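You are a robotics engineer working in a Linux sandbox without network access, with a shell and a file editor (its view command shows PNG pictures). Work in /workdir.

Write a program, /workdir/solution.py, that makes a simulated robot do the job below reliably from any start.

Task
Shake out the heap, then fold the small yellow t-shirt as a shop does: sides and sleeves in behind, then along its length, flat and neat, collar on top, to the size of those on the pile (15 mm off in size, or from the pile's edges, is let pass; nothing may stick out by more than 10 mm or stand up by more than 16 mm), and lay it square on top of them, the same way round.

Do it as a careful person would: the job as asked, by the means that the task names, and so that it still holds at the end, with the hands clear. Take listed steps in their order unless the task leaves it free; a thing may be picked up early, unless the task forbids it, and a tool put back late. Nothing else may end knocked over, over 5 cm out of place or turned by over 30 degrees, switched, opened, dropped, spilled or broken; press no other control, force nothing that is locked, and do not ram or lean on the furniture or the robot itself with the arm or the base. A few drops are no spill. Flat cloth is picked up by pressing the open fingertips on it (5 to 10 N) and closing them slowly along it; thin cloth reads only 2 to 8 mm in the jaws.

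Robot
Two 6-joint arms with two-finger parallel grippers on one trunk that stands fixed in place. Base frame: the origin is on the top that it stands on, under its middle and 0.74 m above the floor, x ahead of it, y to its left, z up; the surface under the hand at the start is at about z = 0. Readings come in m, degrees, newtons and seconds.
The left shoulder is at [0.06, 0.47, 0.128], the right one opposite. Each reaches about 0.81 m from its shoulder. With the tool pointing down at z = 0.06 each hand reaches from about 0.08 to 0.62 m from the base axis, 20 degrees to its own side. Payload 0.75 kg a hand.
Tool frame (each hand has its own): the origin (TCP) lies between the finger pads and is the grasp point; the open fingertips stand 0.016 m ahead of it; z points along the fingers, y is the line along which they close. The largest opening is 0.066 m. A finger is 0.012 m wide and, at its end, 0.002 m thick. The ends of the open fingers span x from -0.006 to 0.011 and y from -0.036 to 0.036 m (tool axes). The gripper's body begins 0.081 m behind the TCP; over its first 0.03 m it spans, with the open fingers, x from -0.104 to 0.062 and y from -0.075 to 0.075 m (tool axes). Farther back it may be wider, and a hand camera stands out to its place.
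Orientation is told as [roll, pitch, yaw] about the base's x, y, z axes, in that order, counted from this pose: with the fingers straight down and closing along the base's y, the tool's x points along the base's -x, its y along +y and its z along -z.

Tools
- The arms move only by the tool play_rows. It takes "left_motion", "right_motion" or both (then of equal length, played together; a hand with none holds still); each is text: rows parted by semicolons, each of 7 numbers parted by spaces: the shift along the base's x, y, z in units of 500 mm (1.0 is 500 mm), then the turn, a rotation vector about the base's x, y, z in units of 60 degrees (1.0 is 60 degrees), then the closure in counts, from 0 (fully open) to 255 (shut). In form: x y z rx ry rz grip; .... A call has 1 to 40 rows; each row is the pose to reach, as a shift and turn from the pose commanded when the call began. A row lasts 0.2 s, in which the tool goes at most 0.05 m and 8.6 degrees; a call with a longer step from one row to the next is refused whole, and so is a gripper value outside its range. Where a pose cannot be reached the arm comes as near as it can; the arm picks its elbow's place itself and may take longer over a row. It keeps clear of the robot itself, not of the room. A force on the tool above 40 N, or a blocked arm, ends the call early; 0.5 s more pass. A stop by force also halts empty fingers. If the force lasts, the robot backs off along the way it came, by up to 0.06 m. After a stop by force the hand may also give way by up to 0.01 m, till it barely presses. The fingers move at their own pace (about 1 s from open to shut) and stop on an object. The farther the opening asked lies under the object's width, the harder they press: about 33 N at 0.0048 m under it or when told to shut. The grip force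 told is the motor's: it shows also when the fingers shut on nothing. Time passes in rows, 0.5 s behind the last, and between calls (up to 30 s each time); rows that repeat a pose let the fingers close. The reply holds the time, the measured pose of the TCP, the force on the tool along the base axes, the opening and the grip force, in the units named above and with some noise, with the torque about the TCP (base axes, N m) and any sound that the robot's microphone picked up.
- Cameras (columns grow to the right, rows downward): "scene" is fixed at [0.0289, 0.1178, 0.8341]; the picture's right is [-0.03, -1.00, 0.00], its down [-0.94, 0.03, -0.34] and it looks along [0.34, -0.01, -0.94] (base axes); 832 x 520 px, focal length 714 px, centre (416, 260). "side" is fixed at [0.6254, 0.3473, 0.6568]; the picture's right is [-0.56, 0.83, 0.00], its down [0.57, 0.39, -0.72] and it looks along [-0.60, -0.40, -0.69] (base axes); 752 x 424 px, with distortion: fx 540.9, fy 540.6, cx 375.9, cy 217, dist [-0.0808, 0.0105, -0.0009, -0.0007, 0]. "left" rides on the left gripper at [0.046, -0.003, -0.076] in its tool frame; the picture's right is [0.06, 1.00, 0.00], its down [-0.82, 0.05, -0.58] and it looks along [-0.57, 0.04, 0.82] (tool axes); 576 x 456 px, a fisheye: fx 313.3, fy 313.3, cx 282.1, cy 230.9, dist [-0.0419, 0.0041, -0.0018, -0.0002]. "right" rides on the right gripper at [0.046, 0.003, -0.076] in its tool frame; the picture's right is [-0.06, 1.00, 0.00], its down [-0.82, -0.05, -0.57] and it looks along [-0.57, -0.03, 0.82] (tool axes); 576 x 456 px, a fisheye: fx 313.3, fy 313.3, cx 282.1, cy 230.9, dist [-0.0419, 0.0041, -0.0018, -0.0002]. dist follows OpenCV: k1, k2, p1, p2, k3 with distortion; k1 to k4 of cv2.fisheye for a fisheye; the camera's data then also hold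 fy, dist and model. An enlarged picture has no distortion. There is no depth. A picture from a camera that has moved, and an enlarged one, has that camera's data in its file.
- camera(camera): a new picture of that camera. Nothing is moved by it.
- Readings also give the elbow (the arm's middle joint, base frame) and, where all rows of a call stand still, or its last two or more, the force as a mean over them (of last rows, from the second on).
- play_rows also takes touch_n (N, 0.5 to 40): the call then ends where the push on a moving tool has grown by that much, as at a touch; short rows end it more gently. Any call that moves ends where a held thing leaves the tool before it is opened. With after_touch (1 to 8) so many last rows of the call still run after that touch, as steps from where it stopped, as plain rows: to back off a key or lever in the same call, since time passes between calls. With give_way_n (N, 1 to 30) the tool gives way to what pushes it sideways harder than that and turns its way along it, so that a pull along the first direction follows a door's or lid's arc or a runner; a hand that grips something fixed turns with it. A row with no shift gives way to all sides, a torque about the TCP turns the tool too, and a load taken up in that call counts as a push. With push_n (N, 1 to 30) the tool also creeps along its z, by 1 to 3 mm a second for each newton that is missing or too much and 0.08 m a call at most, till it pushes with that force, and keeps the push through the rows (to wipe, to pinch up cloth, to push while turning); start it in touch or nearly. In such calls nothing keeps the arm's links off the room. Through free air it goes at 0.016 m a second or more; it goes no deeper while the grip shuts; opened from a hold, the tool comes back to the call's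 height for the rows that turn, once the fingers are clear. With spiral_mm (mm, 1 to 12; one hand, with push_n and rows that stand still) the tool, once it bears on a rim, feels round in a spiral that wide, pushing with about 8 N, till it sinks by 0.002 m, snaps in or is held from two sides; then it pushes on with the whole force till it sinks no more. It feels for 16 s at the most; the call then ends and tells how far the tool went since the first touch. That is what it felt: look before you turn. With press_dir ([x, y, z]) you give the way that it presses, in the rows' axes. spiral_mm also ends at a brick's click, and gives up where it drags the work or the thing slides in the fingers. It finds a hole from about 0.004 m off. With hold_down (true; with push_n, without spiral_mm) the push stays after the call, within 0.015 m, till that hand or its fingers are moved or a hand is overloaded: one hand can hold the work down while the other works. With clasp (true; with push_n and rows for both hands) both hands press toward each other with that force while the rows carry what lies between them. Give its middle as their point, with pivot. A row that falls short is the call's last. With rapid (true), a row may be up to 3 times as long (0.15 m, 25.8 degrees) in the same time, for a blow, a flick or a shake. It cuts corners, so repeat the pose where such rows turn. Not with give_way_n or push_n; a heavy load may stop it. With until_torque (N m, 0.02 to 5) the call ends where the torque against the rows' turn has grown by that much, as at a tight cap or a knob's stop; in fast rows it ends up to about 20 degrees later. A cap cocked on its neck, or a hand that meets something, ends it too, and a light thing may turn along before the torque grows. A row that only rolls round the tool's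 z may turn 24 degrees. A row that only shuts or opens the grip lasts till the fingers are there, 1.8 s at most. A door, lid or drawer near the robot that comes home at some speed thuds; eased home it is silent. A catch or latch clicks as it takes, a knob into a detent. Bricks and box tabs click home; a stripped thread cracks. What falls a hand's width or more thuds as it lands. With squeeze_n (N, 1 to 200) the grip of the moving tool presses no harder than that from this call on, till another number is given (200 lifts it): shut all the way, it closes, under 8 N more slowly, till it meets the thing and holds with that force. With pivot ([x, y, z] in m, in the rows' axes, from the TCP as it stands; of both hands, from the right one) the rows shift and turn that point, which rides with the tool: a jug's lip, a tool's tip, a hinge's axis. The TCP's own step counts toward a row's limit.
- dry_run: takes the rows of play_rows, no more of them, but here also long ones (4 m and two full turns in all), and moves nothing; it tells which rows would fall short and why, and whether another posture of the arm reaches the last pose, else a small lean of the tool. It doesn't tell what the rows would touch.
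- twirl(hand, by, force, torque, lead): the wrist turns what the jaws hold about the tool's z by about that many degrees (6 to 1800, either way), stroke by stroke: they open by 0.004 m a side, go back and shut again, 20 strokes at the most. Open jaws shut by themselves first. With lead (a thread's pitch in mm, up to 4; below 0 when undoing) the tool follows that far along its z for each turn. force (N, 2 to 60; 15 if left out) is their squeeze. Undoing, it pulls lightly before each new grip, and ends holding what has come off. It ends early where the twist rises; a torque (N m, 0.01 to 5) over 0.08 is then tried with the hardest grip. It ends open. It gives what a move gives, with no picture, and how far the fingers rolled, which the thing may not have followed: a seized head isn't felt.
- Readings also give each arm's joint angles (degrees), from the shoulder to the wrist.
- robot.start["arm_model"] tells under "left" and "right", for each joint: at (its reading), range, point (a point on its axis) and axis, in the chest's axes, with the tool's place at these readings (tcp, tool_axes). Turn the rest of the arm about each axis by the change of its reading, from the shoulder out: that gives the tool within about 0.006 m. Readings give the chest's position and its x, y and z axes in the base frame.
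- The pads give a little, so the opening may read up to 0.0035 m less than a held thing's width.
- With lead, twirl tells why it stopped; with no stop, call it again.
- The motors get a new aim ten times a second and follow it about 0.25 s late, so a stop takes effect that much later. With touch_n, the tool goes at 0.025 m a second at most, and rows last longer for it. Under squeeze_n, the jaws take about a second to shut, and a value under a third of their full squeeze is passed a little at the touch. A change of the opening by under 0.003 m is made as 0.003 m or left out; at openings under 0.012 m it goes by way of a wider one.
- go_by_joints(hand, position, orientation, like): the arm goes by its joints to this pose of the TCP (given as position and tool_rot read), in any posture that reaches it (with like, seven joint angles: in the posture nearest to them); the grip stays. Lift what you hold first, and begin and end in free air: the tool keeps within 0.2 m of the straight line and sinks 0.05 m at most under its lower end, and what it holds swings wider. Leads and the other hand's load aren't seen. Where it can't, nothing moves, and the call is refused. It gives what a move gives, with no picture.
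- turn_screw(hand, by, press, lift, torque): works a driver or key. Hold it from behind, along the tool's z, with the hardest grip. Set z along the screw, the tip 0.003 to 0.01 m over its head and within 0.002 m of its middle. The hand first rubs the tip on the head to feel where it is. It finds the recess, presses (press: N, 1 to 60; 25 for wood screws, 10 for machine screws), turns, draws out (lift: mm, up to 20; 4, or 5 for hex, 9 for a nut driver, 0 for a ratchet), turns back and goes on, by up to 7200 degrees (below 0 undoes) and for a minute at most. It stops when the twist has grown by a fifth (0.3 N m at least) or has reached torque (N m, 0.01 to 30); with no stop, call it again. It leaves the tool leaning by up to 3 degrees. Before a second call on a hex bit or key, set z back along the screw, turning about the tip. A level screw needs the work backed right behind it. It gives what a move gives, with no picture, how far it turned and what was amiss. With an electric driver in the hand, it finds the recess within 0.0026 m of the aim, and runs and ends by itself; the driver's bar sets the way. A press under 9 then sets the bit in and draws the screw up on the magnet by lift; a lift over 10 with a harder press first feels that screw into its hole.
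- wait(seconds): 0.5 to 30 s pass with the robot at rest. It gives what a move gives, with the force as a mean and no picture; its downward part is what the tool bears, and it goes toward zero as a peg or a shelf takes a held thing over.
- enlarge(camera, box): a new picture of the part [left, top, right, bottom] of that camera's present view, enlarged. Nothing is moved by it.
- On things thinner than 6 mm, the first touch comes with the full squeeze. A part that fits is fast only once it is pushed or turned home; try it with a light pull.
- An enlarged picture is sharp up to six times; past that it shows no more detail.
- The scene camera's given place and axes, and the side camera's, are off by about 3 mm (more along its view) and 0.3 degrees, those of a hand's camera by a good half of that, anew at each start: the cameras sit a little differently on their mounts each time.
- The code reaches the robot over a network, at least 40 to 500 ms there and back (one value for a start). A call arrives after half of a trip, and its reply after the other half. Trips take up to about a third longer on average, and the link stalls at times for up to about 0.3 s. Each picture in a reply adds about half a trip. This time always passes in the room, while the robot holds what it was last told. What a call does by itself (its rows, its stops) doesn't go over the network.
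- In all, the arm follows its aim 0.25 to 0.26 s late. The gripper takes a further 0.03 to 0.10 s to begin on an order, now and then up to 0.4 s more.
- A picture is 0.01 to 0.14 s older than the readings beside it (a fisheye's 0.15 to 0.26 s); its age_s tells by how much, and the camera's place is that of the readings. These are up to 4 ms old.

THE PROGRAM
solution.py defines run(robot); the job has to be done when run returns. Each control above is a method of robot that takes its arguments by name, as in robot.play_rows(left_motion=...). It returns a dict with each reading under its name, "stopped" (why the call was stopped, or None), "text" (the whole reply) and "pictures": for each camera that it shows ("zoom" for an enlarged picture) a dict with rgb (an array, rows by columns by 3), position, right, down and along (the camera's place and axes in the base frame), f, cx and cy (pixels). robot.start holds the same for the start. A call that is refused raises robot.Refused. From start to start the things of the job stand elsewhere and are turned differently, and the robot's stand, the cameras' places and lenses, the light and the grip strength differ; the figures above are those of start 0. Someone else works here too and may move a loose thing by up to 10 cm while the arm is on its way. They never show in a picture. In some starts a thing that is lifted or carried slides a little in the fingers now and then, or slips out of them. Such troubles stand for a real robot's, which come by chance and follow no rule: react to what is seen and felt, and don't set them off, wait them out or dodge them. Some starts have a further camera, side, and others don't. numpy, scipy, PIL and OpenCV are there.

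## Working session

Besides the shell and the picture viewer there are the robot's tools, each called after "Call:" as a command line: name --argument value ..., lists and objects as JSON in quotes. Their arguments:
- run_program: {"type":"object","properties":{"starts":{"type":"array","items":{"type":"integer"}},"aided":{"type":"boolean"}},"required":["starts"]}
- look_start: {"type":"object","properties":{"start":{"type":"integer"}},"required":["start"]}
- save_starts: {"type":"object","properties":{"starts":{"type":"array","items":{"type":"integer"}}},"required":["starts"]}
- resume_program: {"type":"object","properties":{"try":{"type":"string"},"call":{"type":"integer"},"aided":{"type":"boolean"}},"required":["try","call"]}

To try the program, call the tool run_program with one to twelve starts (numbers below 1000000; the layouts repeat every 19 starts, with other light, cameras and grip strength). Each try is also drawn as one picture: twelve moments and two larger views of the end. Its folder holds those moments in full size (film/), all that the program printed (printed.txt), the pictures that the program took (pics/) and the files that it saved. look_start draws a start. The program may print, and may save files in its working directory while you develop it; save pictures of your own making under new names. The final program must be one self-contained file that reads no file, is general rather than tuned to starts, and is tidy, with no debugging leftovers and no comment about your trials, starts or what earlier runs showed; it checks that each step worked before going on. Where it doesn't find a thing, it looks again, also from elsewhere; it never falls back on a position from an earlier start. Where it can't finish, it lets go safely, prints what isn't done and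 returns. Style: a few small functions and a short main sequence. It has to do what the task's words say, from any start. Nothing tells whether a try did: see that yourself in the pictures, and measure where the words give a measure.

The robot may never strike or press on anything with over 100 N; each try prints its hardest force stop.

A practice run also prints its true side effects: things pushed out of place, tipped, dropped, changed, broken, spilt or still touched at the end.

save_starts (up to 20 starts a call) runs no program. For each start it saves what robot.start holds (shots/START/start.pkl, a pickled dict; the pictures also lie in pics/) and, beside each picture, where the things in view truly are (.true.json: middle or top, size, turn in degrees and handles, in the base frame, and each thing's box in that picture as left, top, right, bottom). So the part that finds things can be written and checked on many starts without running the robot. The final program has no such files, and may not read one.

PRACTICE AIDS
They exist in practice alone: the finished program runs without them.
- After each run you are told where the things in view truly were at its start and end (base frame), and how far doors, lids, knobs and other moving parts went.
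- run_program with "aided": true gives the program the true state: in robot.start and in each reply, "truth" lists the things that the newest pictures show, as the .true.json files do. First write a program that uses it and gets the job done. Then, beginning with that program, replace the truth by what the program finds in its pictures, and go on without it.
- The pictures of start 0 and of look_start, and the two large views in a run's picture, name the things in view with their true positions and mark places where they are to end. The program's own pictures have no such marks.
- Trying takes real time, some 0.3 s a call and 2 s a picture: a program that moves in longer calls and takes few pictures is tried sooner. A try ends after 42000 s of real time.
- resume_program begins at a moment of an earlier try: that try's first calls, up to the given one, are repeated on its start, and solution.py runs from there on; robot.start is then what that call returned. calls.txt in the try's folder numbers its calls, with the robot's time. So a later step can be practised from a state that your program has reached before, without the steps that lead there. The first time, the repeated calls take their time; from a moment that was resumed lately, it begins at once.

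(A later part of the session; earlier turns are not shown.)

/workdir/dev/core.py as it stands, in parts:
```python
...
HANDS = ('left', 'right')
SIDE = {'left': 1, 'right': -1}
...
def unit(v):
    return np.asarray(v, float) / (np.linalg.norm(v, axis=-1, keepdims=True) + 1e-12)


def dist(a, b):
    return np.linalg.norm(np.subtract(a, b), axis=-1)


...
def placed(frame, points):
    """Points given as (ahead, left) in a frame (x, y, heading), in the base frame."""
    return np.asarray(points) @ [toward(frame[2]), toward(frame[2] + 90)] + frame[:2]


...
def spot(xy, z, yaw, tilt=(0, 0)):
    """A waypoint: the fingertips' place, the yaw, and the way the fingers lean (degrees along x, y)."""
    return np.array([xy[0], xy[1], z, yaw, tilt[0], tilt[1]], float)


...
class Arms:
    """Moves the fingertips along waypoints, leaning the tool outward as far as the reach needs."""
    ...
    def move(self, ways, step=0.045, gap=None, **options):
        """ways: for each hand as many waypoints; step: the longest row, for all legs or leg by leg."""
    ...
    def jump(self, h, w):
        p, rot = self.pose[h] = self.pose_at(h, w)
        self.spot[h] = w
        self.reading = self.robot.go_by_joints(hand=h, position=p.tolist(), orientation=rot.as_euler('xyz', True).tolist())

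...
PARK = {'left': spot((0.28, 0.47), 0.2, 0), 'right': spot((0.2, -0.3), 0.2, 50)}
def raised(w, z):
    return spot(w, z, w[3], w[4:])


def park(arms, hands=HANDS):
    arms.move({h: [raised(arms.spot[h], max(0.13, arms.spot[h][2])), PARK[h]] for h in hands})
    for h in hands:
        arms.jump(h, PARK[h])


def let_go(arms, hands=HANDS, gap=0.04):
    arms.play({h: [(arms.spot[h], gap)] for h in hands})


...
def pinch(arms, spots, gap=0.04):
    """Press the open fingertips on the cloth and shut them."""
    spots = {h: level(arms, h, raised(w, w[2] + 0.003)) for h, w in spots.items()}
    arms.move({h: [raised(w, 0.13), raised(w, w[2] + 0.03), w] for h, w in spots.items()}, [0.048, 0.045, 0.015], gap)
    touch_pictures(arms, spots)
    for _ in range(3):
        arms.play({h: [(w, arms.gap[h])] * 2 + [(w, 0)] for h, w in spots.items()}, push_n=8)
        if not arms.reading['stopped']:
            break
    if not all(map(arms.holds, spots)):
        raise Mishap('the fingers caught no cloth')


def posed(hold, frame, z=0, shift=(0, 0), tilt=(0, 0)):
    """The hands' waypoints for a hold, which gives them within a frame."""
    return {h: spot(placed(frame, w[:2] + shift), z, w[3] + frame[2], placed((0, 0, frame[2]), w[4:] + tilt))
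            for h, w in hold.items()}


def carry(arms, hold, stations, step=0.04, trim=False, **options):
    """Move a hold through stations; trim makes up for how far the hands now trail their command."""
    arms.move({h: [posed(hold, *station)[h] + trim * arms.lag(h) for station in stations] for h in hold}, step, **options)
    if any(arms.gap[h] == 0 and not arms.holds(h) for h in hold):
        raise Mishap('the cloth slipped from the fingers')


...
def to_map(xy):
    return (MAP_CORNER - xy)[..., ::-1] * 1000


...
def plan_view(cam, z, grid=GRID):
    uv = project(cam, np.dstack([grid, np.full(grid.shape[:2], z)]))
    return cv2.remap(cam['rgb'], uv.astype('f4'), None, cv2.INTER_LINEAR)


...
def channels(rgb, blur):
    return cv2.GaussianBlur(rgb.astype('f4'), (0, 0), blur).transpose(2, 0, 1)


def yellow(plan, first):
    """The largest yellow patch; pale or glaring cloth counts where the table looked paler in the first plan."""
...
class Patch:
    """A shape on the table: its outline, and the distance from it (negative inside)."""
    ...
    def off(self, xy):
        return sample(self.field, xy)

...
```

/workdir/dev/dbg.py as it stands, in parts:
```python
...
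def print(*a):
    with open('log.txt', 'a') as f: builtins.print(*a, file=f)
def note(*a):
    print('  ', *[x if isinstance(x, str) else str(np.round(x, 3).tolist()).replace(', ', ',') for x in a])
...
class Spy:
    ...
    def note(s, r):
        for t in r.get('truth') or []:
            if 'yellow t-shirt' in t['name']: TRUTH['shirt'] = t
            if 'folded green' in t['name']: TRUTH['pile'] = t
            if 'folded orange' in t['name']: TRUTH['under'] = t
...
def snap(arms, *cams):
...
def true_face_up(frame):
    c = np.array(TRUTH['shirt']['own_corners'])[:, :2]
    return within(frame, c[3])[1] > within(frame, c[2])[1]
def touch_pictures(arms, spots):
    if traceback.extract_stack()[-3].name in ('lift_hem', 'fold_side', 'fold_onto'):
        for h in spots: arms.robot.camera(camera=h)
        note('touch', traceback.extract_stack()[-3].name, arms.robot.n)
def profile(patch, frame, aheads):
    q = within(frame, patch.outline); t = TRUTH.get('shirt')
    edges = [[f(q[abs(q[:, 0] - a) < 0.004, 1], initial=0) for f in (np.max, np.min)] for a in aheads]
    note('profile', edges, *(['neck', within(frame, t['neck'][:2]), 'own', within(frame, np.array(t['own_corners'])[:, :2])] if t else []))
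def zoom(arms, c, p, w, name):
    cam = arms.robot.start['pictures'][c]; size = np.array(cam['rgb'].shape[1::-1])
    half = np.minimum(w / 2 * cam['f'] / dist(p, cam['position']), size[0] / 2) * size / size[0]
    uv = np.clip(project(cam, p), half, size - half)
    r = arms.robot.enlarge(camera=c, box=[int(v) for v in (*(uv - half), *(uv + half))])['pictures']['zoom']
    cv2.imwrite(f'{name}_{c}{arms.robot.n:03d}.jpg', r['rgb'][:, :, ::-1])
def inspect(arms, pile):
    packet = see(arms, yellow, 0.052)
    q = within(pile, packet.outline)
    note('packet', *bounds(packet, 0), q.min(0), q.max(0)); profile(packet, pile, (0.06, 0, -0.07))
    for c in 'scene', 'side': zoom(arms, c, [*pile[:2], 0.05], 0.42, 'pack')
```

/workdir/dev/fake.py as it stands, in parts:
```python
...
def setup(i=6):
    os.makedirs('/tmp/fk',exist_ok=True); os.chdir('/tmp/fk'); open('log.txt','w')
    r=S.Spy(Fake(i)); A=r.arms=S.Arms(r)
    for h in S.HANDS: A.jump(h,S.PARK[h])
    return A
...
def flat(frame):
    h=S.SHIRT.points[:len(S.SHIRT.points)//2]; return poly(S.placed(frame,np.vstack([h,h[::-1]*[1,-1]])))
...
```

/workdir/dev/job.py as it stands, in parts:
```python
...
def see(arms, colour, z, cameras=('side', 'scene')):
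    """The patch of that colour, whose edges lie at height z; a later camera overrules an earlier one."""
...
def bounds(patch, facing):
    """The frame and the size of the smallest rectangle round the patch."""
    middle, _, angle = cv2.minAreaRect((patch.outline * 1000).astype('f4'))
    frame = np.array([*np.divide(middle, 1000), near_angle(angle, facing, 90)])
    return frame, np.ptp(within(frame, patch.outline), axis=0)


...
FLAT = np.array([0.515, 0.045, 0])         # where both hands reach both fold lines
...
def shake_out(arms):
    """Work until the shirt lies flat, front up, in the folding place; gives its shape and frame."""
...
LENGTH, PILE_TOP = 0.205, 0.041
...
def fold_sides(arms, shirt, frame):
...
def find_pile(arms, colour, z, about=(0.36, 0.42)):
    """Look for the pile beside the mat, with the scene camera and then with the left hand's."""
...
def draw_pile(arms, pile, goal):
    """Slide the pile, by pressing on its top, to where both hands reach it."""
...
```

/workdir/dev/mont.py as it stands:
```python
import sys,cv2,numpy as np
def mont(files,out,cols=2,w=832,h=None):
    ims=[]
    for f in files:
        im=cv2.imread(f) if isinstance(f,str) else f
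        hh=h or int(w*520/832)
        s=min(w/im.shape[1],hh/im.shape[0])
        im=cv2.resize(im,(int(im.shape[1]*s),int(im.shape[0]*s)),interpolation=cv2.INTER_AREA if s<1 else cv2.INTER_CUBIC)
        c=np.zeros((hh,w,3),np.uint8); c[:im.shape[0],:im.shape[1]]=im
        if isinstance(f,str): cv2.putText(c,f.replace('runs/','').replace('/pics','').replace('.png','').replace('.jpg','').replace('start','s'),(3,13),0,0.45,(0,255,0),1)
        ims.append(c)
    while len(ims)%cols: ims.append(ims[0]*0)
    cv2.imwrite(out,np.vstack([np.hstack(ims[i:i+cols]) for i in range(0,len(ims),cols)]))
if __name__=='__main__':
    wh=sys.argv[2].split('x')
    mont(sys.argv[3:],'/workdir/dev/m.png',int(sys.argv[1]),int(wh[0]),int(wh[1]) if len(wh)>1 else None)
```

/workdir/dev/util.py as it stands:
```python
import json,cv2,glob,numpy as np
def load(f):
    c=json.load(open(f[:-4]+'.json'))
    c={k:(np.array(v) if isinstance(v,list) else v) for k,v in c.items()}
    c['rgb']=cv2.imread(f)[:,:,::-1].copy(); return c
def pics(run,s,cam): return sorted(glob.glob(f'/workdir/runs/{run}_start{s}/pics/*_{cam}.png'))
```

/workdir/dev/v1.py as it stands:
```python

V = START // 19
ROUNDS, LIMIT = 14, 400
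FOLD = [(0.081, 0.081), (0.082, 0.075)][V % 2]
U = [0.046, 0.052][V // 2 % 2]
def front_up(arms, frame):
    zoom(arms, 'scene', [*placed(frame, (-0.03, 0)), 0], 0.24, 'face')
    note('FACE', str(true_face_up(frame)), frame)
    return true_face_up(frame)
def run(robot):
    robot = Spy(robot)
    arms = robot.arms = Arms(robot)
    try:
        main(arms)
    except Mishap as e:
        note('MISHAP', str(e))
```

View /workdir/dev/m.png

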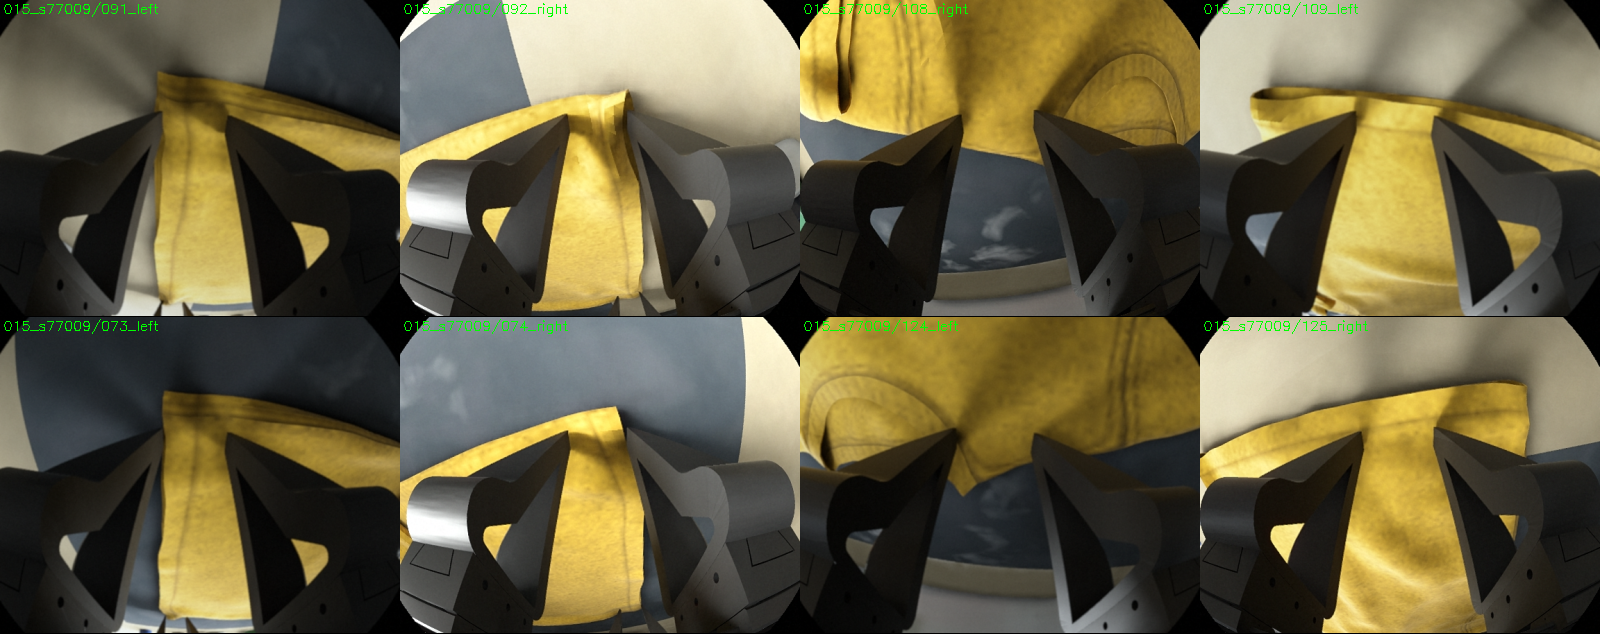

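```bash
cd /workdir; cat > dev/q9.py <<'E'
import glob,json,numpy as np,sys,cv2,re
sys.path.insert(0,'/workdir'); import solution as S
from solution import *
from builtins import print
from util import load
from mont import mont
def hand_error(cam, tips, patch, z, clear=45):
    r, g, b = channels(cam['rgb'], 1)
    mask = ((np.minimum(r, g) - b) / (np.maximum(r, g) + 12) > 0.33) & (g > 0.45 * r) & (g < 1.1 * r)
    uv = np.argwhere(mask & ~ndimage.binary_erosion(mask, border_value=1))[::3, ::-1] - [cam['cx'], cam['cy']]
    uv = uv[(dist(uv, 0) < 280) & ((uv[:, 1] < -80) | (abs(uv[:, 0]) < clear))] / cam['f']
    xy = cv2.fisheye.undistortPoints(uv[None], np.eye(3), np.array(cam['dist']))[0]
    rays = xy @ [cam['right'], cam['down']] + cam['along']
    rays = rays[unit(rays)[:, 2] < -0.3]
    def seen(e):
        turn = Rot.from_rotvec(e[3:])
        eye, way = tips + e[:3] + turn.apply(cam['position'] - tips), turn.apply(rays)
        return (eye + way * (z - eye[2]) / way[:, 2:])[:, :2]
    weight = -unit(rays)[:, 2]
    e = np.zeros(6)
    for scale in 0.008, 0.002:
        e = optimize.least_squares(lambda e: np.r_[np.arctan(weight * patch.off(seen(e)) / scale), 2 * e / [0.008, 0.008, 0.005, 0.05, 0.05, 0.05]], e, diff_step=1e-3, x_scale=[1,1,1,8,8,8]).x
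    return e, np.mean(abs(weight * patch.off(seen(e))) < 0.003), seen(e), seen(0*e)
ims=[]
for st in sys.argv[1:]:
    fs=sorted(glob.glob(f'runs/015_start{st}/pics/*.png'))
    hands=[f for f in fs if ('left' in f or 'right' in f) and '/000' not in f]
    num=lambda f:int(f.split('/')[-1][:3])
    pairs=[(a,b) for a,b in zip(hands,hands[1:]) if num(b)==num(a)+1 and a[-8:]!=b[-8:]]
    first=[f for f in fs if 'scene' in f][1]
    for p in pairs:
        if abs(load(p[0])['right'][0])>0.7: continue
        sc=[f for f in fs if 'scene' in f and f<p[0]][-1]
        P=S.Patch(S.yellow(S.plan_view(load(sc),0.004),S.plan_view(load(first),0.004)))
        for f in p:
            c=load(f); s=1 if 'left' in f else -1
            T=np.array([[.06*s,1,0],[-.82,.05*s,-.575],[-.57,.035*s,.82]]); R=np.array([c['right'],c['down'],c['along']]).T@np.linalg.inv(T.T)
            tips=c['position']+R@[-.046,.003*s,.092]
            e,ok,q,q0=hand_error(c,tips,P,0.004)
            print(st,f[-13:-4],np.round(tips*1000).astype(int),np.round(e[:3]*1000).astype(int),np.round(np.degrees(e[3:]),1),round(ok,2),len(q))
            im=S.plan_view(load(sc),0.004)[:,:,::-1].copy()
            for Q,col in (q0,(0,0,255)),(q,(255,255,255)):
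                for x in Q: cv2.circle(im,tuple(int(v) for v in S.to_map(x)),2,col,-1)
            u,v=S.to_map(tips[:2]).astype(int); cv2.circle(im,(int(u),int(v)),5,(0,255,0),-1)
            ims.append(cv2.getRectSubPix(im,(300,300),(float(u),float(v-50))))
mont(ims,'dev/m.png',8,200,200)
E
cat dev/core.py dev/job.py dev/dbg.py dev/v1.py > solution.py; python3 dev/q9.py 77009 17 460 500 521 582 680 480
```

```text
77009 108_right [468 -36   1] [-1  0 -1] [ 0.4 -0.  -0.1] 0.27 60
77009 /109_left [135 -31   2] [-2  0 -2] [-0.5 -0.2  3. ] 0.61 176
77009 /124_left [490  45   4] [0 0 0] [ 0.  0. -0.] 0.0 32
77009 125_right [159  60   0] [ 1 -4 -2] [ 0.3 -0.1 -2.4] 0.72 189
17 147_right [468 -47   4] [ 1 -2  0] [-0.5  0.3  0.8] 0.94 31
17 /148_left [142 -30   5] [ 4  3 -2] [ 1.  -0.2 -1.8] 1.0 158
17 /162_left [472  54   4] [4 1 0] [-0.1 -0.5 -0. ] 1.0 44
17 163_right [154  60   4] [0 5 1] [ 0.4 -0.   5.8] 0.83 157
460 069_right [476 -43   3] [-1  0 -1] [-0.   0.3  0.3] 0.35 74
460 /070_left [148 -30   0] [-2 -2 -2] [ 0.7 -0.1 -0.1] 0.59 216
460 /086_left [467  54   2] [ 1 -1 -1] [-0.3  0.1  0.5] 0.28 111
460 087_right [144  56   2] [-7 55 -6] [-0.3  1.4  9.6] 0.38 370
500 119_right [484 -32   3] [0 0 0] [-0.7  0.3  0.8] 1.0 31
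500 /120_left [154 -39   4] [-7 -4 -1] [ 0.2  0.1 -1.4] 0.69 80
500 /135_left [469  64   4] [-4 -2 -2] [-0.3  0.1  0.4] 1.0 30
500 136_right [146  41   0] [ 0  1 -1] [-0.5 -0.   2.5] 0.99 164
521 071_right [469 -39   2] [-4  2 -2] [ 0.4  0.4 -0.2] 0.62 50
521 /072_left [148 -26   7] [ 3 -2 -3] [ 1.8 -0.1 -4.8] 0.64 214
521 /087_left [456  88   5] [ 1 -1 -1] [ 0.3  0.3 -1.1] 0.8 46
521 088_right [137  54   1] [-10   0  -1] [ 0.1 -0.2 -0.3] 1.0 31
582 082_right [482 -42   3] [ 5 -2  2] [-0.8  0.3  1.2] 1.0 34
582 /083_left [150 -27   2] [12  7 -4] [ 1.4 -0.3  0.8] 1.0 171
582 /099_left [462  75   2] [13  7  3] [-1.2 -0.6  2.4] 0.94 65
582 100_right [137  86   2] [2 9 0] [0.2 0.4 0.4] 0.89 96
680 135_right [471 -47   4] [-1  0  0] [ 0.  0. -0.] 1.0 33
680 /136_left [154 -27   2] [-3  0  0] [-0.3 -0.  -0.9] 1.0 134
680 /150_left [473  55   2] [ 0 20 -2] [-0.2  1.6 -4.9] 0.28 280
680 151_right [149  67   4] [-2  2  0] [0.  0.2 0.3] 0.72 125
480 132_right [480 -45   6] [ 2 -1  1] [-0.4  0.1  0.4] 1.0 30
480 /133_left [145 -29   0] [-6  1 -2] [-1.2 -0.1  3.7] 0.9 84
480 /148_left [479  55   2] [1 0 0] [-0.8 -0.3  1.1] 1.0 30
480 149_right [146  53   7] [-5  0 -1] [-0.1 -0.1 -0.6] 1.0 100
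```

View /workdir/dev/m.png

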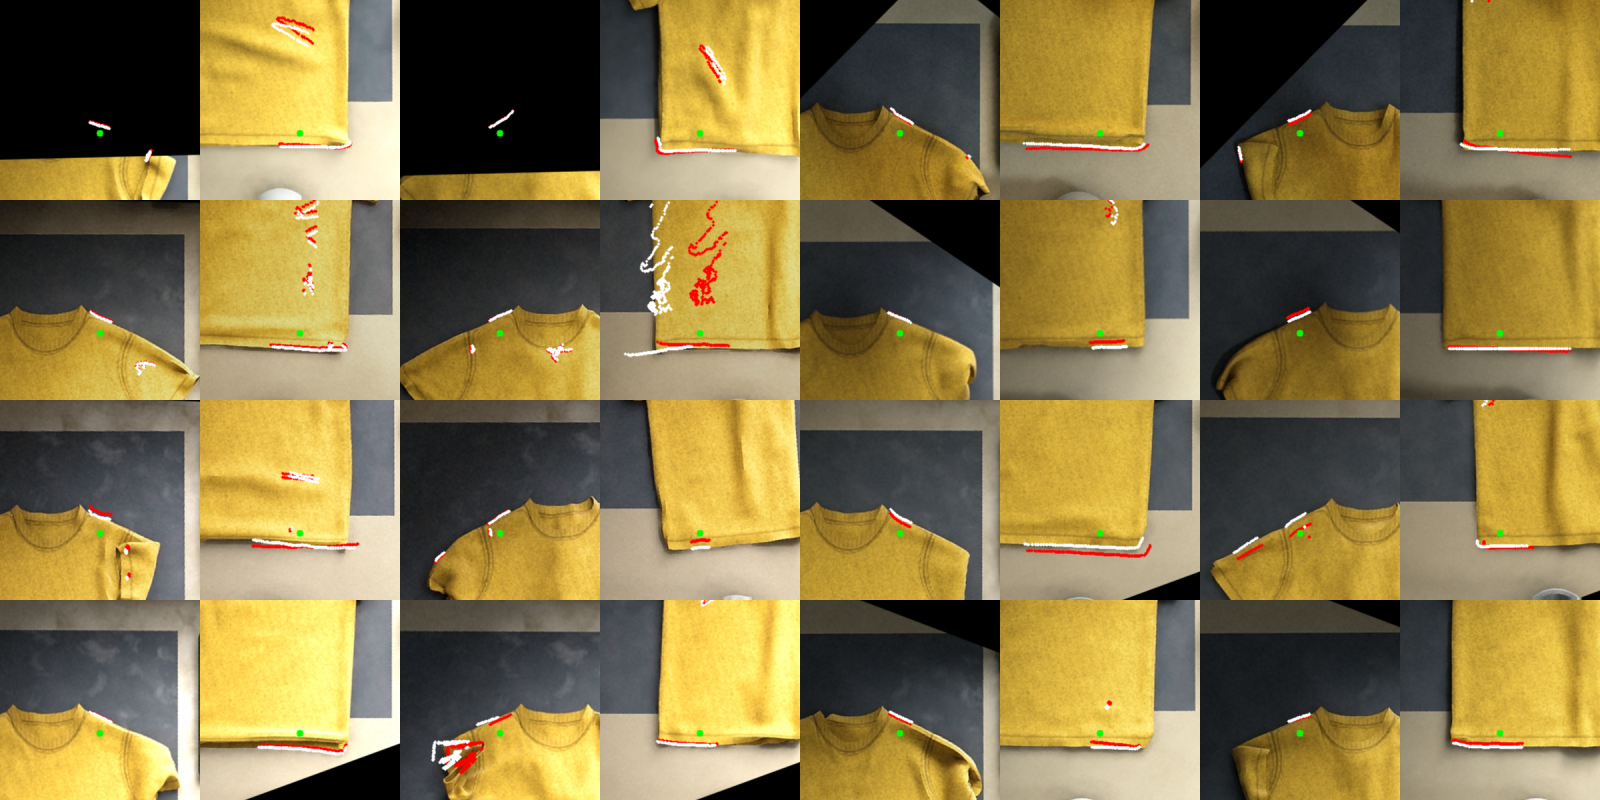

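```bash
cd /workdir
cp dev/job.py dev/job_015b.py
python3 - <<'E'
import re
s=open('dev/core.py').read()
s=s.replace("    touch_pictures(arms, spots)\n","")
open('dev/core.py','w').write(s)
E
cat > dev/v3.py <<'E'

V = START // 19 - 100
ROUNDS, LIMIT = 14, 165
FOLD = (0.082, 0.075)
REL, PAT, TWO = V % 2, V // 2 % 2, V % 3 == 2
HEMREL, SGAP = V // 3 % 2, [0.03, 0.04][V // 6 % 2]
def front_up(arms, frame):
    zoom(arms, 'scene', [*placed(frame, (-0.03, 0)), 0], 0.24, 'face')
    note('FACE', str(true_face_up(frame)), frame)
    return True

def pair(half, tilt=30):
    return {h: spot((0, SIDE[h] * half), 0, -90 * SIDE[h], (0, -tilt * SIDE[h])) for h in HANDS}

def lift_hem(arms, frame, corners, z):
    hold = {h: spot(corners[h], 0, -90 * SIDE[h], (0, -12 * SIDE[h])) for h in HANDS}
    pinch(arms, posed(hold, frame), 0.028)
    carry(arms, hold, [(FLAT, 0.16, (0.21, 0)), (FLAT, 0.27, (0.28, 0)), (FLAT, 0.32, (0.37, 0)), (FLAT, z, (0.36, 0))])
    if HEMREL:
        carry(arms, hold, [(FLAT, 0.2, (0.195, 0)), (FLAT, 0.05, (0.06, 0)), (FLAT, 0.003, (0.014, 0))], [0.04, 0.04, 0.025])
        let_go(arms, gap=0.036)
    else:
        carry(arms, hold, [(FLAT, 0.2, (0.195, 0)), (FLAT, 0.05, (0.065, 0), (25, 0)), (FLAT, 0.016, (0.024, 0), (30, 0))], [0.04, 0.04, 0.025])
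        let_go(arms, gap=0.025)
        carry(arms, hold, [(FLAT, 0.045, (-0.008, 0), (20, 0))], 0.015)
    park(arms)

def fold_side(arms, shirt, frame, goal, s):
    line = np.arange(-0.45, 0.03, 0.001)
    line = line[shirt.off(placed(frame, np.c_[line, 0 * line + s * FOLD[0]])) < 0]
    def hold(stretch):
        return {h: spot((a, s * b), 0, 0)
                for h, a, b in zip(HANDS[::s], (line[-1] - 0.022 + stretch, line[0] + 0.02 - stretch), FOLD)}
    def station(where, z, inward, tilt=0):
        return where, z, (0, -s * inward), (0, -s * tilt)
    pinch(arms, posed(hold(0), frame), 0.03)
    carry(arms, hold(0.004), [station(frame, 0.08, 0.055), station(goal, 0.16, 0.12)] + [station(goal, 0.176, 0.15)] * 2, 0.03)
    if REL:
        carry(arms, hold(0.004), [station(goal, 0.128, 0.122), station(goal, 0.05, 0.055), station(goal, 0.014, 0.01)], 0.02)
        for h in HANDS: snap(arms, h)
        let_go(arms, gap=0.036)
    else:
        carry(arms, hold(0.004), [station(goal, 0.128, 0.122), station(goal, 0.05, 0.055, 15), station(goal, 0.016, 0.01, 28)], 0.02)
        for h in HANDS: snap(arms, h)
        let_go(arms, gap=0.02)
        carry(arms, hold(0.004), [station(goal, 0.06, -0.012, 25)], 0.018)
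    park(arms)
    return see(arms, yellow, 0.008)

def pat(arms, hold, frame, aheads, z, gap):
    """Press the cloth down at these places."""
    stations = [(frame, 0.13, (aheads[0], 0))] + [(frame, z + up, (a, 0)) for a in aheads for up in (0.045, 0.015, 0, 0, 0.045)]
    carry(arms, hold, stations, 0.048, gap=gap)
    park(arms, hold)

def report(arms, name, z=0.008):
    P = see(arms, yellow, z); f, size = bounds(P, 0)
    note(name, f, size); profile(P, f, np.array([0.35, 0.15, -0.1, -0.35]) * size[0])
    zoom(arms, 'side', [*f[:2], z], 1.7 * size[0], name)
    return f, size

def fold_length(arms, strip, size):
    hold, taut = pair(0.054), pair(0.056)
    pinch(arms, posed(hold, strip, 0, (size[0] / 2 - 0.03 - SGAP / 2, 0)), SGAP)
    o = np.zeros(3)
    def at(x, z, tilt=0): return o, z, (x, 0), (tilt, 0)
    carry(arms, taut, [at(0.45, 0.12), at(0.46, 0.33), at(0.51, 0.39), at(0.51, 0.39)], 0.035)
    snap(arms, 'side')
    carry(arms, taut, [at(0.49, 0.32), at(0.4, 0.23), at(0.16, 0.06)], 0.03)
    snap(arms, 'scene')
    carry(arms, taut, [at(0.21, 0.12), at(0.31, 0.17)], 0.025)
    snap(arms, 'side')
    carry(arms, taut, [at(0.38, 0.115), at(0.435, 0.035, 15)], 0.02)
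    snap(arms, 'side')
    let_go(arms, gap=SGAP)
    carry(arms, taut, [at(0.44, 0.09, 10)], 0.02)
    carry(arms, pair(0.12, 0), [at(0.42, 0.14)])
    park(arms)

def lay_on_pile(arms, packet, size, pile):
    hold, back = ({'left': spot((0, 0.05), 0, -90, (0, -20)), 'right': spot((0, -0.05), 0, 90, (0, 42))}, 0.062) if TWO else ({'left': spot((0, 0), 0, -90, (0, -8))}, 0.062)
    pinch(arms, posed(hold, packet, 0, (size[0] / 2 - back, 0)), 0.044)
    end = size[0] / 2 - back - 0.022
    def at(ahead, z, tilt=0): return pile, PILE_TOP + z, (ahead, 0), (tilt, 0)
    carry(arms, hold, [(packet, 0.2, (-0.02, 0)), at(-0.12, 0.17, -10)], 0.035)
    snap(arms, 'side')
    carry(arms, hold, [at(-0.095, 0.12, -10), at(end - 0.025, 0.055), at(end, 0.02, 10)], 0.02)
    snap(arms, 'side')
    let_go(arms, hold, 0.044)
    carry(arms, hold, [at(end, 0.09, 5)], 0.02)
    if TWO: carry(arms, pair(0.12, 0), [at(end, 0.14)])
    park(arms, hold)

def main(arms):
    for h in HANDS:
        arms.jump(h, PARK[h])
    note('VARIANT rel pat two hemrel sgap', [REL, PAT, TWO, HEMREL, SGAP])
    shirt, frame = shake_out(arms)
    try: fold_sides(arms, shirt, frame)
    except Mishap as e:
        note('MISHAP', str(e))
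        if 'evenly' not in str(e): raise
    strip, size = report(arms, 'strip0')
    if PAT:
        pat(arms, pair(size[1] / 2 - 0.024, 22), strip, (0.12, 0.035, -0.05, -0.135), 0.002, 0.043)
        strip, size = report(arms, 'strip1')
    fold_length(arms, strip, size)
    packet, size = report(arms, 'pack0', 0.015)
    home = find_pile(arms, green, 0.03)
    pile = draw_pile(arms, home, np.array([0.3, 0.2, 0])) if TWO else home
    lay_on_pile(arms, packet, size, pile)
    for k in 0, 1:
        if not TWO:
            view = spot((0.13, 0.17), 0.2, -70); arms.move({'left': [view, view]})
        inspect(arms, pile)
        if k: break
        h = 'left'
        ways = [spot(placed(pile, (a, b)), PILE_TOP + 0.006 + up, pile[2] - 90) for a, b in [(0.035, 0), (0.03, 0.06), (-0.045, 0.06), (-0.05, 0), (-0.045, -0.06), (0.03, -0.06)] for up in (0.06, 0.02, 0, 0, 0.06)]
        arms.move({h: [raised(ways[0], 0.16)] + ways}, 0.048, 0.05)
        park(arms, [h])
def run(robot):
    robot = Spy(robot)
    arms = robot.arms = Arms(robot)
    try:
        main(arms)
    except Mishap as e:
        note('MISHAP', str(e))
E
cat dev/core.py dev/job.py dev/dbg.py dev/v3.py > solution.py
cat > dev/k2.py <<'E'
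from fake import *
for v in (0,1):
    A=setup(2); S.REL=S.HEMREL=S.TWO=v
    f=np.array([.65,.06,2]); S.lift_hem(A,f,{'left':(-.367,.127),'right':(-.367,-.127)},.38)
    g=np.array([.515,-.0,0])
    S.fold_side(A,flat(S.FLAT),S.FLAT,g,-1); S.fold_side(A,flat(g),g,g,1)
    st,sz=np.array([.32,-.005,0]),np.array([.39,.175])
    S.report(A,'x')
    S.pat(A,S.pair(.064,22),st,(.12,.035,-.05,-.135),.002,.043)
    S.fold_length(A,st,sz)
    for home in [(.3,.2,0)] if v else [(.339,.412,-35),(.398,.424,26),(.3,.453,-12),(.417,.479,1)]:
        S.lay_on_pile(A,np.array([.4,0,0]),np.array([.2,.18]),np.array(home))
    print(''.join(l for l in open('log.txt') if '!!' in l), A.reading['time_s'])
    S.shake_out=lambda a:(flat(S.FLAT),S.FLAT); S.fold_sides=lambda *a:0; S.find_pile=lambda *a:np.array([.3,.453,-32]); S.draw_pile=lambda a,b,c:c
    R=S.report; S.report=lambda a,n,z=0:(st,sz) if 'strip' in n else (np.array([.4,0,0]),np.array([.2,.18]))
    A=setup(2); S.main(A); S.report=R
    print('MAIN',''.join(l for l in open('log.txt') if '!!' in l), A.reading['time_s'])
E
cd dev; python3 k2.py | cut -c1-230
```

```text
 174.29999999999998
MAIN #23 37.5s/2 lay_on_pile | l [198,517,211] e[0,0,0] F[0,1,0] w3.0 !! {'left roll': -140}
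#25 40.6s/2 lay_on_pile | l [314,445,61] e[0,0,0] F[0,1,0] w3.0 !! {'left roll': -136}
#36 58.5s/3  | l [230,426,47] e[0,0,0] F[0,1,0] w50.0 !! {'left roll': -136}
 67.8
 108.0
MAIN  61.5
```

```bash
cd /workdir; python3 -c "
import pickle
s=pickle.load(open('shots/2/start.pkl','rb')); print(s['arm_model']['left']['range'])
print([19*(100+v)+l for v,l in enumerate([0,1,3,4,7,8,9,10,12,13,16,18])])"
```

```text
[[-175.0, 175.0], [-104.0, 70.0], [0.0, 0.0], [2.0, 178.0], [-175.0, 175.0], [-105.0, 126.0], [-175.0, 175.0]]
[1900, 1920, 1941, 1961, 1983, 2003, 2023, 2043, 2064, 2084, 2106, 2127]
```

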